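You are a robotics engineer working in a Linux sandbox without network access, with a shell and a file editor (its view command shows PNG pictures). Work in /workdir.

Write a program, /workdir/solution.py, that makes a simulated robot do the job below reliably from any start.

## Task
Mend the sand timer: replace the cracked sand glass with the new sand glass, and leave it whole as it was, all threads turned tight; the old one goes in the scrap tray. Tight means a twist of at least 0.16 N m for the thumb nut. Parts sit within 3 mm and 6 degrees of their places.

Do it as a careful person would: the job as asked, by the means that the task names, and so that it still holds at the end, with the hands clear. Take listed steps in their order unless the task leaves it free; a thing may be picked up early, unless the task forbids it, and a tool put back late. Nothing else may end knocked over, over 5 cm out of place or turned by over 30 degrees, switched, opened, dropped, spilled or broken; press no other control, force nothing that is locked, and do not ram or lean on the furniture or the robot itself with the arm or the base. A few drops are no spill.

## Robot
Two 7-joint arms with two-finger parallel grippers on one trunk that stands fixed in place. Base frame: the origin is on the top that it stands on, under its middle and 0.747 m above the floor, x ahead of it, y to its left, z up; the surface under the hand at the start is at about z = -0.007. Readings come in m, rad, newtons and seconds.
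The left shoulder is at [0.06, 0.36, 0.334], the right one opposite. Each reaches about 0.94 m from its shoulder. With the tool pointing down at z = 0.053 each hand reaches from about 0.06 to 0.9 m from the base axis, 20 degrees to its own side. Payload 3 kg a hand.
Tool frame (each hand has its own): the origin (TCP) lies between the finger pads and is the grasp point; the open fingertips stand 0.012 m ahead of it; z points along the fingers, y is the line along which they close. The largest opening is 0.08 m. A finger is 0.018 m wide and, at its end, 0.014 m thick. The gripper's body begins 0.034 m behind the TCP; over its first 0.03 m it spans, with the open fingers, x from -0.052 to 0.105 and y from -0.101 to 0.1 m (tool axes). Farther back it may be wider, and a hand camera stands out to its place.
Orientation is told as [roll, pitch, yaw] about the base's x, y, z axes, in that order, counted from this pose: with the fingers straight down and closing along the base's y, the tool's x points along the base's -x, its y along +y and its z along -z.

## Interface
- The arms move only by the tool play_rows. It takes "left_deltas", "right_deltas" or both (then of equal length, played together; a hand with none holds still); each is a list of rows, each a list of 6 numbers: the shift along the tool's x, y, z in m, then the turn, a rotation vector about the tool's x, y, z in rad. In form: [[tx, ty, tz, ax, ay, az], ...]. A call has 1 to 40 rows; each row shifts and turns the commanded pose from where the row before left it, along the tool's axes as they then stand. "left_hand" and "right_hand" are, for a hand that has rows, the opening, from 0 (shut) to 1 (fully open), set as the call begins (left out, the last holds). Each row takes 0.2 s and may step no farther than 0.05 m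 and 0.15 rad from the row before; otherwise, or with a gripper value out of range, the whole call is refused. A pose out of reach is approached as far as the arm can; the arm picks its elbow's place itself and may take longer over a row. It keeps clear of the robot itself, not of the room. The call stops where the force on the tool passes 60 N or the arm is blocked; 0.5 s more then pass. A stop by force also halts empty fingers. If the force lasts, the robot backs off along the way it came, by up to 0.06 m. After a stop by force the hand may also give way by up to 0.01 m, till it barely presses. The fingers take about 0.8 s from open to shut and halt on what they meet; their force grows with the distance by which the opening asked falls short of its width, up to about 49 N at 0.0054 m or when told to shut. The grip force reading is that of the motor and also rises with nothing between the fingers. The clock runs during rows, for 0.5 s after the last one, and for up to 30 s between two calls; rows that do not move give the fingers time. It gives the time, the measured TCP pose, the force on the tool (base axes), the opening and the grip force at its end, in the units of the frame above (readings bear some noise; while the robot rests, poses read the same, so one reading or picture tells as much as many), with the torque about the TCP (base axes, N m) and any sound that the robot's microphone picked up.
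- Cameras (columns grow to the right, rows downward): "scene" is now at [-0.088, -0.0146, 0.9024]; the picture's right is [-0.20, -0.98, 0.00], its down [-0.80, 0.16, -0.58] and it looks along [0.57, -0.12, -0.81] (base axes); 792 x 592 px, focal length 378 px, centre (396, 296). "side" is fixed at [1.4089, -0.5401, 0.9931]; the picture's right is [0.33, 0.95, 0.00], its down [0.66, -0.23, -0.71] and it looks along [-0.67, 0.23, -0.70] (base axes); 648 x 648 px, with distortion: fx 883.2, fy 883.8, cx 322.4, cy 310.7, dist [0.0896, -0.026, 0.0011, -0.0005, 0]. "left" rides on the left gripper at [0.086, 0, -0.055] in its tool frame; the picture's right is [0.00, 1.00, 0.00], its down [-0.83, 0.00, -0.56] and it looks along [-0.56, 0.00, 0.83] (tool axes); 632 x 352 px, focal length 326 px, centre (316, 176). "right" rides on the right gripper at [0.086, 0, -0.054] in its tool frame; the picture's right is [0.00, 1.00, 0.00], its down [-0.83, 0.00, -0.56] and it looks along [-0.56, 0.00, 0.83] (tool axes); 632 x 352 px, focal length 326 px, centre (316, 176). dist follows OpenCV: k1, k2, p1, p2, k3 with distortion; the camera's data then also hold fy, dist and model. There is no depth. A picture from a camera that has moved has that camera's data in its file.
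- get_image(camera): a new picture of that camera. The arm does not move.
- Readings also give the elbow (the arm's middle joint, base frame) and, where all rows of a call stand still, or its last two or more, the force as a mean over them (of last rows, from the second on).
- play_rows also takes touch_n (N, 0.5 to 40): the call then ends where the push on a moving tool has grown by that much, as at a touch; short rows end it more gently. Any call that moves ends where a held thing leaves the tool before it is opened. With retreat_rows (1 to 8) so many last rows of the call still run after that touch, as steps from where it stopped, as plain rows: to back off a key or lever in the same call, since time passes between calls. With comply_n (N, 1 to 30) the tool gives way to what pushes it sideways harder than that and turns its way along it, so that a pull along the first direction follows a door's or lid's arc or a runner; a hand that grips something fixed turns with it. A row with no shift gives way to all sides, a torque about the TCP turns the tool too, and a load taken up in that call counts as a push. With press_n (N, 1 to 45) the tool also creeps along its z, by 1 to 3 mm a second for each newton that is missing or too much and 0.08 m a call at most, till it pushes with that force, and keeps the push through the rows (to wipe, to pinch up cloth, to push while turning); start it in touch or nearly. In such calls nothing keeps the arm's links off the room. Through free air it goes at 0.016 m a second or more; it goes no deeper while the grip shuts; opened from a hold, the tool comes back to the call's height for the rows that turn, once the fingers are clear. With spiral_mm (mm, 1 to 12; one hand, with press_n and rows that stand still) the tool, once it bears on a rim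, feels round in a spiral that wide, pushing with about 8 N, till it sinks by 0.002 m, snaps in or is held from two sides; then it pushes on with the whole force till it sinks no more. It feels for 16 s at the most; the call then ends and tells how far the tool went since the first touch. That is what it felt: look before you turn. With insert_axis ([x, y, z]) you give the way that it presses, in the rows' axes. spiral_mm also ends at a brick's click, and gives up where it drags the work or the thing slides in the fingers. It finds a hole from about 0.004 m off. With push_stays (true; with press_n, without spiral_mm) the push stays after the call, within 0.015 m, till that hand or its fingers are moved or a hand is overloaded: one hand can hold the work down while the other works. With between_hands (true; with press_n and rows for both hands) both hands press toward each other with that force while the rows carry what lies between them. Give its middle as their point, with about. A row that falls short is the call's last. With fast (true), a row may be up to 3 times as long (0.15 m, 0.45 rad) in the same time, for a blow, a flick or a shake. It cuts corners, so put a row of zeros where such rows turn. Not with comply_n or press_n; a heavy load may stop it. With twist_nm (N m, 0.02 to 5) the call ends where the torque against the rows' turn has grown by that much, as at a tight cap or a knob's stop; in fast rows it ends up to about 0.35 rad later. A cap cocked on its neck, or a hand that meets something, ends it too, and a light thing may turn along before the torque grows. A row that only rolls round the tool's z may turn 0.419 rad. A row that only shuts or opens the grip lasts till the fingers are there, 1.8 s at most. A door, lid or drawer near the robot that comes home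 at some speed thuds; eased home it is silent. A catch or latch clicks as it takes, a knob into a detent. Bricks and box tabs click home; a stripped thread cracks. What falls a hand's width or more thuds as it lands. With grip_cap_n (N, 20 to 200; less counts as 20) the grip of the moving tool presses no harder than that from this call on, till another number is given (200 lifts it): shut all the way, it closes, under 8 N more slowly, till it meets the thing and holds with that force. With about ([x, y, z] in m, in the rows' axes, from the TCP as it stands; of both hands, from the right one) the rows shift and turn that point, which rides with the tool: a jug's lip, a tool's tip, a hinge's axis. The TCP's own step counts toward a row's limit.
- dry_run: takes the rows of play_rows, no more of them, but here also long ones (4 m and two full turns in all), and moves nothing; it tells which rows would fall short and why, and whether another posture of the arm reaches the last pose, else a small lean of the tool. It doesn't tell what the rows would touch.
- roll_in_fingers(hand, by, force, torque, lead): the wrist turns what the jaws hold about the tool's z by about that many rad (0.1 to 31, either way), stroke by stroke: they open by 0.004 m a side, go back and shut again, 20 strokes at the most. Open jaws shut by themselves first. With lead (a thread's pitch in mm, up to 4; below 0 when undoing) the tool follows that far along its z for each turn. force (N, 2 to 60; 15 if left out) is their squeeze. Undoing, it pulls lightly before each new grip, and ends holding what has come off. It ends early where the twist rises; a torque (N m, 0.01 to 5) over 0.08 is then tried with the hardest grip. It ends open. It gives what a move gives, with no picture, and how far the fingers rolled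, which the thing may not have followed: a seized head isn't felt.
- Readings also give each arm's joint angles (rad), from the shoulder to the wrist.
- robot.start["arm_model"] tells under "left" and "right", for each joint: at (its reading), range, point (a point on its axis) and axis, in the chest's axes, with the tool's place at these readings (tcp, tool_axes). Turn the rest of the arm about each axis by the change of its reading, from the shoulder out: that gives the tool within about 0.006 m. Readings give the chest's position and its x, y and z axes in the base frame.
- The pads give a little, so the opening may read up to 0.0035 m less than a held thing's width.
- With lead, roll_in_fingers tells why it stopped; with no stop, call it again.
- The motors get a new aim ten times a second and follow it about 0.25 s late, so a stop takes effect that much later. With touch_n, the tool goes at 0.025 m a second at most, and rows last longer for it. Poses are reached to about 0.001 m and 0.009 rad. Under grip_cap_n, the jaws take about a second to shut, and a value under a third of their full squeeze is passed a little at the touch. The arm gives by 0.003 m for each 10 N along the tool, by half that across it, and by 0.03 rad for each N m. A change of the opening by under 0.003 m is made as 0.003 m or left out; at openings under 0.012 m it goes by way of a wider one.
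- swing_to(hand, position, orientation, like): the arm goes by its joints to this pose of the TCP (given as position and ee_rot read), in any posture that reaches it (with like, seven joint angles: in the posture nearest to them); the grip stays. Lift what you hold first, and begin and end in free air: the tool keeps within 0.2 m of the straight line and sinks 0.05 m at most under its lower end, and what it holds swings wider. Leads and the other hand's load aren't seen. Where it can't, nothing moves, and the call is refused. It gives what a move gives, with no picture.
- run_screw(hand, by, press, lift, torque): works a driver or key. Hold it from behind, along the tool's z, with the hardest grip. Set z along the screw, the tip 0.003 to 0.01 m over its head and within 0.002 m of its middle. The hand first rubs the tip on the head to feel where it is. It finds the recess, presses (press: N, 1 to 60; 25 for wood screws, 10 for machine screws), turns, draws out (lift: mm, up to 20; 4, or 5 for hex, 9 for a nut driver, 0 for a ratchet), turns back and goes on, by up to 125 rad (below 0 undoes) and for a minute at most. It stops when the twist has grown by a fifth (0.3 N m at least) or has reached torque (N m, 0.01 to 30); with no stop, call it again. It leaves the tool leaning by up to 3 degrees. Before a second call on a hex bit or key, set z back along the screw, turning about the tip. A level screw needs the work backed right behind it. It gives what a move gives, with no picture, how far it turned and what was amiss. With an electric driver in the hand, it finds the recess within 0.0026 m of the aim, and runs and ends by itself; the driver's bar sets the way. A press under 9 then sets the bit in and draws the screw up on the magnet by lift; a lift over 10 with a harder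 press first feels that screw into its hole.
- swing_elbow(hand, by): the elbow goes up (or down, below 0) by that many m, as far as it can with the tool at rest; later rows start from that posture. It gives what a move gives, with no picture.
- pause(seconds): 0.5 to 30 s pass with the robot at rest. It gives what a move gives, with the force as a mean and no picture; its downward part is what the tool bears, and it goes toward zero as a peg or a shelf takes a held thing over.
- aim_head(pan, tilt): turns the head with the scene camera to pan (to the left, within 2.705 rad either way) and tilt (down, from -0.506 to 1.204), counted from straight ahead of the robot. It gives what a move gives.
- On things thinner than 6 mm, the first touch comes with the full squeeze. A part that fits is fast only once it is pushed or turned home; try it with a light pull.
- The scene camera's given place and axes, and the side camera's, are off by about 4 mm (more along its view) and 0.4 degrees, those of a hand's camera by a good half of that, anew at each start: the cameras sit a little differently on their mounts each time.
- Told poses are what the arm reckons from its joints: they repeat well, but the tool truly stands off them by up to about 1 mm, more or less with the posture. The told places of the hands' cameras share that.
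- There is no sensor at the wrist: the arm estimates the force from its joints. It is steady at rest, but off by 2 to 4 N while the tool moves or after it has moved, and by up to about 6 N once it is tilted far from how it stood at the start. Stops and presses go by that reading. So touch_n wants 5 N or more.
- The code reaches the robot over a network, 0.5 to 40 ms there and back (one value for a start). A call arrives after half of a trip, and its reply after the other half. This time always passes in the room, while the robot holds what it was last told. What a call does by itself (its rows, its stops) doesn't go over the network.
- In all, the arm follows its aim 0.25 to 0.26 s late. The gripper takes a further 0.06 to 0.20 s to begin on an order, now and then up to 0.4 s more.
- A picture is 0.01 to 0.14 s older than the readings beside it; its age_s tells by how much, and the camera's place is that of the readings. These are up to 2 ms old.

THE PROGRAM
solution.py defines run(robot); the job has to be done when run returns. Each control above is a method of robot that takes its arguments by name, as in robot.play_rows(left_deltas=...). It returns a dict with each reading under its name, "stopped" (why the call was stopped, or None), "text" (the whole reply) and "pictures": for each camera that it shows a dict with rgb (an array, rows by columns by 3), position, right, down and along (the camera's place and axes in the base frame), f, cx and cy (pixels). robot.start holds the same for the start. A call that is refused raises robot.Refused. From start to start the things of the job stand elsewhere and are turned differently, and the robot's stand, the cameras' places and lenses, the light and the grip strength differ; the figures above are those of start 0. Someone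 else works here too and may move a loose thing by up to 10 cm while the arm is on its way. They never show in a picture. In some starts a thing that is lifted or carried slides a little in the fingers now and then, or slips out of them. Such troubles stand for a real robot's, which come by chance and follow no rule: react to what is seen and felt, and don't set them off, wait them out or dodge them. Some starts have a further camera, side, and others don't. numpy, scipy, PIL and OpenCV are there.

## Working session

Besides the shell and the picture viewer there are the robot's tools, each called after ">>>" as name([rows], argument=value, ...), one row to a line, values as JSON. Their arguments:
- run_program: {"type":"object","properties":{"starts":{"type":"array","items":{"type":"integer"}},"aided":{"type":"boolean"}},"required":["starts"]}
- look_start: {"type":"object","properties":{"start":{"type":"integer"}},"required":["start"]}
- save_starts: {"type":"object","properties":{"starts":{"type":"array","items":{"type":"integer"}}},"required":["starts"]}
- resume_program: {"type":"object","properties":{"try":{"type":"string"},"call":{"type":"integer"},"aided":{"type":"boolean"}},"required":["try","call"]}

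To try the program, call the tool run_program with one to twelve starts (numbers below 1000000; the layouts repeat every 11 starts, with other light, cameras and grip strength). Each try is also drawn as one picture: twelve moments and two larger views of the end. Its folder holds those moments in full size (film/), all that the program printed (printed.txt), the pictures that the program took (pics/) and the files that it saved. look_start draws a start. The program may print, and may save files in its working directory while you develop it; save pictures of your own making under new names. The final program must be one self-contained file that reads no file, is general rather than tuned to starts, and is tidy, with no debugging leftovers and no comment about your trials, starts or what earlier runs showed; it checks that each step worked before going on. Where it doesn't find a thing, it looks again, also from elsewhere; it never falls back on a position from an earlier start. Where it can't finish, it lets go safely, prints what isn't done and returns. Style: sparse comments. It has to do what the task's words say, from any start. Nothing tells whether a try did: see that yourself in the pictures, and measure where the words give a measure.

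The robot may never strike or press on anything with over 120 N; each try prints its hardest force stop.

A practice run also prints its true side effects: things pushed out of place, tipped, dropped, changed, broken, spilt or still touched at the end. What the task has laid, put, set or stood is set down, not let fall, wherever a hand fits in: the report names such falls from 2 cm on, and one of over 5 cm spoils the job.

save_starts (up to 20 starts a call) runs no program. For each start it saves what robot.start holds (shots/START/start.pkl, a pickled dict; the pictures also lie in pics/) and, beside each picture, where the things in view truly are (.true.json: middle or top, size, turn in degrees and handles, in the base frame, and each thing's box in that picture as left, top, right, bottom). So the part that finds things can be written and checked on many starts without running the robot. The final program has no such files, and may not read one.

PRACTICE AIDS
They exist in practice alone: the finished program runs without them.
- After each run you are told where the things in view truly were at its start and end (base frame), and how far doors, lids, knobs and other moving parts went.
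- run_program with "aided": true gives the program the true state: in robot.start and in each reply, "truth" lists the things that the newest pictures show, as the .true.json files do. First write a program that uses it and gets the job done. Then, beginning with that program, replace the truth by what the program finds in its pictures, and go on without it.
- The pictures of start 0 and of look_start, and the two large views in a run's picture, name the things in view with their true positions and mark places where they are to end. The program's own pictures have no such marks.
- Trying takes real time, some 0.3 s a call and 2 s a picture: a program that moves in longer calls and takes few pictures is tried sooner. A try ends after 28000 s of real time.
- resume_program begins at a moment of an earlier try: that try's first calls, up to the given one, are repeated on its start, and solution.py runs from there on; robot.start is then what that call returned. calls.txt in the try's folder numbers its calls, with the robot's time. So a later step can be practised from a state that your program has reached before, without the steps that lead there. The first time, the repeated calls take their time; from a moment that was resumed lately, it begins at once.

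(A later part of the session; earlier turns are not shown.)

```bash
cd /workdir && cat dev/tail.py dev/inject.py dev/m_data.py dev/cases.py dev/t_hunt.py dev/t_show.py dev/ed.py; ls dev dev/cases* | head -120
```

```text
# ================= development only
import json, traceback, time, pickle
LOG = open('log.txt', 'w')
def fm(v, k=1000, d=1): return '[' + ','.join('%.*f' % (d, x * k) for x in np.ravel(v)) + ']'
def show(x):
    if isinstance(x, Pose): return fm(x.p) + 'y%.1f' % math.degrees(x.yaw) + ('t%.1f' % math.degrees(x.tilt) if x.tilt > 0.002 else '')
    if isinstance(x, Thing): return x.name
    if isinstance(x, (float, np.floating)): return '%.4g' % x
    if isinstance(x, np.ndarray): return fm(x)
    if isinstance(x, (tuple, list)): return '(' + ' '.join(show(y) for y in x[:6]) + ')'
    if isinstance(x, View): return 'view%d' % getattr(x, 'n', 0)
    if isinstance(x, Arm): return x.side
    if callable(x): return getattr(x, '__name__', 'f')
    return str(x)[:60]
DEPTH = [0]
def log(*a): print(' ' * DEPTH[0] + ' '.join(map(str, a)), file=LOG, flush=True)
ARM_MODEL = {'left': {'at': [0.551, 0.21869, 0.06754, 1.58563, -0.01484, 1.3371, 0.61959], 'range': [[-2.86234, 2.86234], [-1.72788, 1.72788], [-2.86234, 2.86234], [0.10472, 3.03687], [-2.86234, 2.86234], [-0.57596, 3.12414], [-3.64774, 2.07694]], 'point': [[0.06, 0.36, 0.0], [0.06, 0.36, 0.0], [0.1184, 0.3241, 0.3085], [0.184, 0.2773, 0.2906], [0.5042, 0.05, 0.2822], [0.5042, 0.05, 0.2822], [0.5758, -0.0012, 0.1753]], 'axis': [[0.0, 0.0, -1.0], [0.5236, 0.852, 0.0], [-0.1849, 0.1136, -0.9762], [0.5785, 0.8155, -0.0146], [-0.7916, 0.5657, 0.231], [0.5814, 0.8136, -0.0002], [-0.0003, 0.0005, 1.0]], 'slides': [False, False, False, False, False, False, False], 'tcp': [0.5758, -0.0013, 0.0753], 'tool_axes': [[-1.0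, 0.0008, -0.0003], [0.0008, 1.0, -0.0005], [0.0003, -0.0005, -1.0]]}, 'right': {'at': [-0.17279, -0.58713, -0.05829, 2.45254, -0.03386, 1.27514, -0.21328], 'range': [[-2.86234, 2.86234], [-1.72788, 1.72788], [-2.86234, 2.86234], [0.10472, 3.03687], [-2.86234, 2.86234], [-0.57596, 3.12414], [-3.64774, 2.07694]], 'point': [[0.06, -0.36, 0.0], [0.06, -0.36, 0.0], [-0.1125, -0.3299, 0.2631], [-0.0457, -0.3464, 0.3087], [0.3363, -0.4313, 0.2759], [0.3363, -0.4313, 0.2759], [0.4224, -0.4498, 0.169]], 'axis': [[0.0, 0.0, 1.0], [0.1719, 0.9851, 0.0], [-0.5457, 0.0953, 0.8325], [0.2194, 0.9751, 0.0323], [0.9354, -0.2009, -0.2909], [0.2099, 0.9777, -0.0001], [0.0005, -0.0002, -1.0]], 'slides': [False, False, False, False, False, False, False], 'tcp': [0.4225, -0.4498, 0.069], 'tool_axes': [[-1.0, -0.0017, -0.0005], [-0.0017, 1.0, -0.0002], [0.0005, -0.0002, -1.0]]}}
class Spy:
    def __init__(s, robot): s.r, s.start, s.Refused, s.n, s.truth, s.t, s.pics = robot, {'arm_model': ARM_MODEL, **robot.start}, robot.Refused, 0, None, 0, []
    def __getattr__(s, name):
        def call(**k):
            o = getattr(s.r, name)(**k); s.n += 1; s.t = o.get('time_s', s.t)
            s.truth = o.get('truth', s.truth)
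            if name == 'play_rows':
                h = 'left' if 'left_deltas' in k else 'right'; rows = np.array(k[h + '_deltas'])
                ex = {a: b for a, b in k.items() if 'deltas' not in a}
                L = [l for l in o['text'].split('\n') if not l.startswith(('right', 'chest', 'head', 'left', 'time', 'stops so'))]
                log('.', s.n, 't%.0f' % s.t, h[0], len(rows), fm(rows[:, :3].sum(0)), '%.2f' % rows[:, 5].sum(), *['%s=%s' % (a[-5:], show(b)) for a, b in ex.items()], '> p', fm(o[h + '_position']), fm(o[h + '_ee_rot'], 57.3), 'F', fm(o[h + '_ft_force'], 1), 'Tz%.2f' % o[h + '_ft_torque'][2], 'H', fm(o[('left' if h == 'right' else 'right') + '_ft_force'], 1), 'q', fm(o[h + '_joint angles'][:3], 1, 2), 'o%.1f' % (o[h + '_opening'] * 1000), 'g%.0f' % o[h + '_gripper_force'], *[l[:110] for l in L])
            else:
                s.pics.append(dict(n=s.n, name=name, truth=s.truth))
                log('.', s.n, name, *list(k.values())[:1], fm(o[k['hand'] + '_joint angles'], 1, 2) + str(o['stopped'] or '') if name == 'swing_to' else ' '.join('%s%sy%g%s' % (t['name'][:5], fm(t['centre'], d=0), t['yaw'], 't%g' % t['tilt'] if t.get('tilt') else '') for t in s.truth or [] if 'yaw' in t and 'centre' in t and t['name'][:7] not in ('timer l', 'scrap t', 'spares ')))
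            return o
        return call
def trace(cls, name, pre=False, extra=None):
    f = getattr(cls, name)
    def g(self, *a, **k):
        if pre: log('>', name, *map(show, a))
        DEPTH[0] += pre
        try: r = f(self, *a, **k)
        finally: DEPTH[0] -= pre
        if not pre or r is not None: log('=', name, *map(show, a), '->', show(r), extra(self, *a) if extra else '')
        return r
    setattr(cls, name, g)
for name in 'steadied look_round survey calibrate seek take park scrap fit unscrew screw_on start_nut turn_timer tighten loosen let_go rescue recover set_upright find_fallen check'.split():
    if hasattr(Job, name): trace(Job, name, True)
NAMES = {'timer': ('timer frame', 0.0853, 90), 'top plate': ('top plate', 0.013, 90), 'new glass': ('new sand glass', 0.058, 0), 'cracked glass': ('cracked sand glass', 0.058, 0), 'thumb nut': ('thumb nut', 0.01, 0), 'cup': ('cup', 0.0055, 0)}
def true_of(job, thing, near=None):
    name, dz, dy = NAMES.get(thing.name.rstrip(' 123'), (thing.name, 0, 0))
    c = [t for t in job.robot.truth or [] if name in t['name'] and 'centre' in t]
    if not c: return None
    near = job.where(thing).p if near is None else near
    t = min(c, key=lambda t: np.linalg.norm(np.array(t['centre']) - near))
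    return upright(np.array(t['centre']) - UP * dz, math.radians(t['yaw'] + dy)), t.get('tilt', 0)
def terr(job, thing=None, pose=None):
    thing = thing or job.frame; pose = pose or job.where(thing); t = true_of(job, thing, pose.p)
    return 'ERR%sy%.1f t%g' % (fm(pose.p - t[0].p), math.degrees(wrap(pose.yaw - t[0].yaw, thing.period or 1e-9)), t[1]) if t else ''
LAST = [0, 0]
_search = search
def search(*a, **k):
    r = _search(*a, **k); LAST[:] = r[0] if r else (0, 0); return r
trace(Job, 'recognise', extra=lambda s, v, t, *a: 's%.2f %s' % (LAST[0], show(t.pose)))
trace(Job, 'pinpoint', extra=lambda s, t, *a: show(t.pose) + ' ' + terr(s, t))
trace(Job, 'gauge', extra=lambda s, *a: 'held ' + show(s.arm.held) + (lambda t: ' TRUE ' + fm(s.arm.pose.local(t[0].p)) + 't%g' % t[1] if t else '')(true_of(s, s.arm.load, s.arm.pose.p)))
trace(Job, 'follow', extra=lambda s, n, *a: 's%.2f rise %.2f nut %s %s' % (LAST[0], s.fitted[n] * 1000, show(s.where(n)), terr(s)))
for name in 'feel_table spot_from_afar set_down grasp nut_rise lift_nut twist_home offset free_place'.split():
    if hasattr(Job, name): trace(Job, name)
trace(Arm, 'lower')
_play = Arm.play
def play(self, rows, **k):
    try: return _play(self, rows, **k)
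    finally: log('~', fm(self.pose.p - self.aim.p))
Arm.play = play
def run(robot):
    spy = Spy(robot); job = Job(spy); t0 = time.time()
    try:
        main(job)
        print('done', spy.n, 'calls', spy.t, 's')
    except Exception as e:
        log(traceback.format_exc()); print('FAILED', spy.n, spy.t, repr(e)[:200], traceback.format_exc().strip().split('\n')[-4].strip()[-60:])
    log('mounts', *[fm(a.mount.p) + fm(Rotation.from_matrix(a.mount.R).as_rotvec(), 57.3, 2) for a in job.arms], 'real', time.time() - t0)
    json.dump(spy.pics, open('pics.json', 'w'))
    json.dump({a.side: [a.mount.p.tolist(), a.mount.R.tolist()] for a in job.arms}, open('mounts.json', 'w'))
def main(job): job.mend()

RNG = np.random.default_rng()
DROP = dict(delay=None, t0=None)
_play2 = Arm.play
def play(self, rows, **k):
    rows = list(rows)
    if self.load and DROP['delay'] is not None and not k:
        t, z = self.robot.t, self.pose.p[2]
        DROP.setdefault('z', z)
        for i, row in enumerate(rows):
            if DROP['t0'] is None and z > DROP['z'] + 0.02: DROP['t0'] = t
            if DROP['t0'] is not None and t >= DROP['t0'] + DROP['delay']:
                DROP.update(delay=None, t0=None); DROP.pop('z')
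                if i: _play2(self, rows[:i])
                load, self.load = self.load, None
                log('INJECTED DROP', load.name)
                _play2(self, [self.STILL], **{self.side + '_hand': min(1, (self.read('opening') + 0.005) / 0.08)})
                _play2(self, rows[i:i + 2] + [[0, 0, 0.012, 0, 0, 0]])
                _play2(self, [self.STILL], **{self.side + '_hand': 0.0})
                self.load = load
                if self.read('opening') > 0.01: log('DID NOT DROP'); raise Trouble('no drop')
                raise Dropped
            t += 0.2; z += row[2]
    return _play2(self, rows, **k)
Arm.play = play
_look = Arm.look
def look(self):
    v = _look(self); v.n = self.robot.n; v.truth = self.robot.truth; return v
Arm.look = look
def tp(p): return None if p is None else (np.array(p.p), np.array(p.R))
def things_of(job): return [job.frame, job.tray, job.plate, job.cup, job.old, job.new] + job.nuts
def save_case(job, part, views, p0, found=None):
    d = dict(part=part.name, p0=tp(p0), z=job.bench.z, poses={t.name: tp(t.pose) for t in things_of(job)}, fitted={t.name: r for t, r in job.fitted.items()}, found=tp(found),
             views=[dict(n=v.n, camera=tp(v.camera), hand=tp(v.hand), covered=np.packbits(v.covered), truth=v.truth) for v in views], side=job.arm.side)
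    pickle.dump(d, open('case%04d.pkl' % job.robot.n, 'wb'))
def true_fallen(job, part, views, near):
    name = NAMES[part.name.rstrip(' 123')][0]
    c = [t for v in views for t in v.truth or [] if name in t['name'] and 'centre' in t]
    if part in job.nuts:
        others = [job.where(n).apply(UP * 0.01) for n in job.nuts if n is not part]
        c = [t for t in c if min(np.linalg.norm(o - t['centre']) for o in others) > 0.015]
    return min(c, key=lambda t: np.linalg.norm(near - t['centre'])) if c else None
def main(job):
    frame = job.frame
    job.survey(); job.persist(job.use, frame, job.tray)
    job.home, first = frame.pose, job.arm
    for nut in job.nuts: job.persist(job.steadied, nut, job.loosen, 1)
    job.persist(job.switch_to, first)
    o = job.robot.r.dry_run(right_deltas=[[0, 0, 0.01, 0, 0, 0]]); log('DRY', {k: v for k, v in o.items()})
    o = job.robot.r.dry_run(right_deltas=[[0, 0, 0.01, 0, 0, 0], [-0.9, 0, 0, 0, 0, 0]]); log('DRY', {k: v for k, v in o.items()})
    for part, put in [(n, job.park) for n in job.nuts + [job.plate, job.cup]] + [(job.old, job.scrap), (job.new, job.fit)]:
        if STOP and part is not job.new: continue
        for k in range(3):
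            DROP.update(delay=RNG.uniform(0, 4.5) if k == 0 else RNG.uniform(2.5, 5), t0=None); DROP.pop('z', None)
            d = DROP['delay']
            def step():
                try: job.carry(part, put, frame)
                except Dropped: job.lose_load(); job.back_off()
            job.persist(step)
            if not part.fallen: break
            p0 = part.pose; part.pose = None
            views = job.look_round(p0.p); save_case(job, part, views, p0)
            t = true_fallen(job, part, views, p0.p); part.fallen = False
            if not t: print(part.name, 'unseen'); break
            c = np.array(t['centre']); rel = frame.pose.local(c)
            print(part.name[:7], '%.1f' % d, 'r%.0f' % (1000 * np.hypot(*frame.pose.local(p0.p)[:2])), '> r%.0f z%.0f t%d' % (1000 * np.hypot(*rel[:2]), 1000 * rel[2], t['tilt']), end='; ')
            part.pose = upright(c - UP * part.height / 2)
            if part is not job.new and np.linalg.norm(frame.pose.apply(part.seat) - part.pose.p) < 0.011 and t['tilt'] < 8:
                job.fitted[part] = frame.pose.local(part.pose.p)[2] - part.seat[2]; continue
            if part not in job.nuts and rel[2] > 0.05: STOP.append(1)
            break
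STOP = []
import sys,glob,pickle,json
sys.path[:0]=['/workdir/dev','/workdir/v']
from pic import pic
import ov, numpy as np
NM={'thumb nut':'thumb nut','top plate':'top plate','cup':'cork cup','cracked glass':'cracked sand glass','new glass':'new sand glass'}
def cases(pat='025_*'):
    for f in sorted(glob.glob(f'/workdir/runs/{pat}/case*.pkl')):
        d=pickle.load(open(f,'rb')); d['run']=f.split('/')[-2]; d['id']=d['run'].replace('_start','s')+'c'+f[-8:-4]; yield d
import sys,time; sys.path[:0]=['/workdir/dev']
from cases import *
exec(open('/workdir/dev/vis.py').read())
START=pickle.load(open('/workdir/shots/0/start.pkl','rb'))
class R0: start=START; Refused=Exception
def setup(d):
    job=Job(R0); by={t.name:t for t in job.things}
    for n,p in d['poses'].items(): by[n].pose=None if p is None else Pose(*p)
    job.fitted={by[n]:r for n,r in d['fitted'].items()}
    job.bench=type('B',(),dict(z=d['z']))
    views=[]
    for w in d['views']:
        v=lv(pic(d['run'],w['n'])[0]); v.camera=Pose(*w['camera']); v.hand=Pose(*w['hand']); v.covered=np.unpackbits(w['covered']).reshape(v.covered.shape); views.append(v)
    part=by[d['part']]; part.pose=None; name=NM[d['part'].rstrip(' 123')]
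    c=list({tuple(t['centre']):t for v in d['views'] for t in v['truth'] if t['name']==name}.values())
    if part in job.nuts:
        o=[job.where(n).apply(UP*.01) for n in job.nuts if n is not part]
        c=[t for t in c if min(np.linalg.norm(x-t['centre']) for x in o)>0.006]
    return job,part,views,c
def one(d):
    job,part,views,c=setup(d); t0=time.time()
    s,pose=job.hunt(part,views,d['p0'][0]); m=pose.apply(UP*part.height/2)
    t=min(c,key=lambda t:np.linalg.norm(m-t['centre'])) if c else dict(centre=[0,0,0],tilt=-1)
    far=max([x for x,p in job.found if np.linalg.norm(p.p-m)>0.025]+[0])
    alt=max([x for x,p in job.near if p.R[:,2]@pose.R[:,2]<0.7]+[-99]); ev=max(x for x,p in job.near)
    e=np.linalg.norm(m-t['centre'])*1000; tl=math.degrees(pose.tilt)
    bad=e>2.5 or min(abs(tl-t['tilt']),abs(180-tl-t['tilt']) if part is job.old else 99)>6
    return bad,'%s %s s%.2f far%.2f ev%d/%d e%.1f t%d/%d %ds%s'%(d['id'][3:],part.name[:5],s,far,ev,alt,e,tl,t['tilt'],time.time()-t0,' BAD n%d'%len(c) if bad else '')
if __name__=='__main__':
    from multiprocessing import Pool
    D=[d for d in cases(sys.argv[1]) if len(sys.argv)<3 or any(a in d['id'] or a in d['part'] for a in sys.argv[2:])]
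    with Pool(2) as P:
        for bad,l in P.imap(one,D): print(l,flush=True)
exec(open('/workdir/dev/t_hunt.py').read().split("if __name__")[0])
ims=[]
for d in cases(sys.argv[1]):
    if not any(a in d['id'] for a in sys.argv[2:]): continue
    job,part,views,c=setup(d); t=min(c,key=lambda t:np.linalg.norm(d['p0'][0]-t['centre']))
    S=moved(part.solids,-UP*part.height/2); out=[]
    for R in yaws(TURN,0.2):
        p=refine(views,S,Pose(np.array(t['centre']),R@turn_y(math.radians(t['tilt']))),[.002,.002,.002,.1,.1,0])[0]
        out.append((sum(v.score(S,p) for v in views),p))
    p=max(out,key=lambda x:x[0])[1]
    print(d['id'],[round(v.score(S,p),2) for v in views],((p.p-t['centre'])*1000).round(1),t['size'])
    for v in views:
        u=np.int32(v.project(p.p)); r=int(max(part.height,2*part.radius)*0.62*1000+8); s=max(1,150//r)
        u=np.clip(u,r,[632-r,352-r])
        ims.append(cv2.resize(draw(v,[(S,p)],s,True,(u[0]-r,u[1]-r,u[0]+r,u[1]+r)),(280,280)))
mont(ims,4,'/tmp/m.png',1,['']*99)
def sub(f,*pairs):
    f='/workdir/src/'+f; s=open(f).read()
    for a,b in pairs:
        assert s.count(a)==1,(f,a,s.count(a)); s=s.replace(a,b)
    open(f,'w').write(s)
def between(f,a,b,new):
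    f='/workdir/src/'+f; s=open(f).read(); i=s.index(a); j=s.index(b,i) if b else len(s); open(f,'w').write(s[:i]+new+s[j:])
dev/cases.py

dev:
cal1.py
cal2.py
cal3.py
cal4.py
cases.py
ds.py
e1.py
e10.py
e2.py
e3.py
e4.py
e5.py
e6.py
e7.py
e8.py
e9.py
ed.py
g_nuts_single.py
ik.py
inject.py
lib0.py
lib1.py
m_data.py
m_knob.py
m_tight1.py
m_truthfall.py
mounts.pkl
ov.py
src_v1
src_v2
src_v3
src_v4
surv.pkl
surv.py
t_hunt.py
t_park.py
t_show.py
tail.py
vis.py
x_wander.py
```

```bash
cd /workdir && cp -r src dev/src_v5 && grep -h DRY runs/025_start0/log.txt 2>/dev/null | cut -c1-700; ls runs | tail -30; cat v/l.sh; ls runs/025_start3 | head -30; grep -n "take new glass" -A45 runs/024_start2/log.txt | grep -v '~' | cut -c1-200 | tail -22
```

```text
DRY {'stopped': None, 'text': 'every row is in reach', 'every row is in reach': '', 'truth': [{'name': 'timer frame', 'centre': [0.5, -0.275, 0.078], 'size': [0.116, 0.116, 0.17], 'yaw': 10.0, 'tilt': 0, 'foot_top_z': [-0.007, 0.164]}, {'name': 'new sand glass', 'centre': [0.351, 0.007, 0.059], 'size': [0.047, 0.047, 0.116], 'yaw': 42.0, 'tilt': 0, 'foot_top_z': [0.001, 0.117]}, {'name': 'top plate', 'centre': [0.5, -0.275, 0.157], 'size': [0.115, 0.115, 0.026], 'yaw': 10.0, 'tilt': 0, 'foot_top_z': [0.144, 0.17]}, {'name': 'thumb nut', 'centre': [0.492, -0.231, 0.164], 'size': [0.024, 0.023, 0.02], 'yaw': 130.0, 'tilt': 0, 'foot_top_z': [0.154, 0.174]}, {'name': 'thumb nut', 'centre': [0.46
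DRY {'stopped': None, 'text': 'right hand would fall short: row 2 (row 2: the arm would meet the other arm; short by 0.606 m and 0.0 rad; no clear posture reaches the last pose from here)', 'right hand would fall short': 'row 2 (row 2: the arm would meet the other arm; short by 0.606 m and 0.0 rad; no clear posture reaches the last pose from here)', 'truth': [{'name': 'timer frame', 'centre': [0.5, -0.275, 0.078], 'size': [0.116, 0.116, 0.17], 'yaw': 10.0, 'tilt': 0, 'foot_top_z': [-0.007, 0.164]}, {'name': 'new sand glass', 'centre': [0.351, 0.007, 0.059], 'size': [0.047, 0.047, 0.116], 'yaw': 42.0, 'tilt': 0, 'foot_top_z': [0.001, 0.117]}, {'name': 'top plate', 'centre': [0.5, -0.275, 0.15
025_start20
025_start21
025_start3
025_start5
025_start7
026_start15
026_start19
026_start2
026_start20
026_start21
026_start7
027_start15
028_start15
029_start15
030_start15
031_start15
032_start15
033_start15
034_start15
035_start15
036_start15
037_start2
038_start15
039_start15
040_start0
040_start12
040_start15
040_start2
040_start21
040_start4
#!/bin/bash
# run_start fromline toline [filter]
sed -n "$2,$3p" /workdir/runs/$1/log.txt | grep -v "^ *~" | grep -v "${4:-NOTHING}" | sed -e 's/^ *//; s/ get_image .*/ img/; s/ q \[[^]]*\]//; s/(view0 view0)//; s/view0 //; s/<lambda> //; s/stopped in row \([0-9]*\) ([a-z]* hand): the force on the tool changed.*/TOUCH\1/; s/thumb nut /n/g; s/^\. \([0-9]*\) t[0-9]* [rl] [0-9]* \[[^]]*\] [-0-9.]* /\1 /; s/> p //; s/uch_n=5 //; s/  */ /g' | cut -c1-${W:-150}
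calls.txt
case0297.pkl
case0342.pkl
case0457.pkl
film
film.png
log.txt
mounts.json
pics
pics.json
printed.txt
solution.py
1080- . 503 t707 l 12 [0.5,-0.2,-0.0] 1.57 > p [436.2,281.9,207.4] [-0.1,0.1,-30.2] F [-1.5,-1.0,0.7] q [0.19,-0.28,0.01] o44.0 g0
1082- . 504 t708 l 2 [-0.0,-0.0,26.0] -0.00 > p [435.7,281.6,181.4] [-0.1,0.1,-30.1] F [-0.3,-0.8,-0.1] q [0.19,-0.22,0.01] o44.0 g0
1084- . 505 get_image left timer[366,73,81]y114 new s[436,281,62]y-157 cork [521,-180,1]y114 top p[440,-80,9]y111 thumb[561,-102,6]y156 thumb[520,-300,6]y-140 thumb[541,-40,6]y124 crack[390,-261,58]y7
1085- = pinpoint new glass station -> (view0 view0) [436.0,281.6,3.3]y-0.0 ERR[-0.0,0.6,-0.7]y-0.0 t0
1086- . 506 t709 l 4 [-0.0,-0.0,40.0] -0.00 > p [436.1,281.4,141.4] [-0.1,0.1,-30.1] F [-1.1,-3.2,0.3] q [0.19,-0.09,0.02] o44.0 g0
1088- . 507 t712 l 12 [0.0,-0.0,20.1] 0.00 uch_n=5 > p [435.6,281.8,121.8] [-0.1,0.1,-30.1] F [-1.5,-2.2,-0.1] q [0.19,-0.03,0.02] o44.0 g0
1090- = lower [436.0,281.6,121.3]y-30.0 -> 0.0005 
1091- . 508 t714 l 1 [0.0,0.0,0.0] 0.00 _hand=0 > p [435.7,281.9,121.9] [0.0,0.1,-30.1] F [-1.2,-1.9,0.5] q [0.19,-0.03,0.02] o28.8 g49
1093- = grasp new glass -> True 
1094- . 509 t716 l 9 [-0.0,0.0,-24.0] 0.00 > p [435.7,281.7,145.5] [-0.1,0.1,-30.1] F [-0.1,-1.7,-0.2] q [0.19,-0.11,0.02] o28.8 g49
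1096- . 510 t717 l 3 [-0.0,0.0,-20.0] 0.00 > p [435.2,281.9,165.9] [-0.1,0.1,-30.1] F [-0.2,-2.1,-0.2] q [0.19,-0.17,0.02] o28.8 g49
1098-> fit new glass
1099- . 511 t718 l 4 [-0.3,0.1,-61.0] 0.00 > p [435.7,281.2,226.6] [-0.1,0.1,-30.1] F [-2.4,-0.8,-0.3] q [0.19,-0.33,0.02] o28.8 g48
1101- . 512 t722 l 13 [-175.8,-117.4,-82.5] 1.67 > p [366.9,72.8,309.0] [0.0,-0.3,-125.8] F [-0.2,0.2,0.1] q [0.68,-0.36,0.07] o28.7 g49
1103- . 513 get_image left timer[366,73,81]y114 new s[366,72,249]y107 cork [521,-180,1]y114 top p[440,-80,9]y111 thumb[561,-102,6]y156 thumb[520,-300,6]y-140 thumb[541,-40,6]y124 crack[390,-261,58]y75
1104- = recognise view0 timer -> True s0.70 [366.9,72.8,-4.7]y84.2
1105- . 514 t725 l 12 [-0.2,0.2,-0.0] -1.57 > p [366.7,72.6,309.0] [0.0,0.0,-36.0] F [0.0,-1.6,0.9] q [0.44,-0.38,0.30] o28.7 g49
1107- . 515 swing_to left [0.73,-0.36,0.02,2.52,0.01,0.99,0.12]
1108- . 516 get_image left timer[366,73,81]y114 new s[366,72,249]y-163 cork [521,-180,1]y114 top p[440,-80,9]y111 thumb[561,-102,6]y156 thumb[520,-300,6]y-140 thumb[541,-40,6]y124 crack[390,-261,58]y7
1109- = pinpoint timer station -> (view0 view0) [366.7,72.9,-4.7]y84.1 ERR[0.7,-0.1,-0.4]y0.1 t0
1110- . 517 get_image left timer[366,73,81]y114 new s[367,72,249]y-163 cork [521,-180,1]y114 top p[440,-80,9]y111 thumb[561,-102,6]y156 thumb[520,-300,6]y-140 thumb[541,-40,6]y124 crack[390,-261,58]y7
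1111- = gauge -> None held [-0.4,0.2,-117.1]y30.1t0.2 TRUE [0.8,-0.2,-117.8]t0
```

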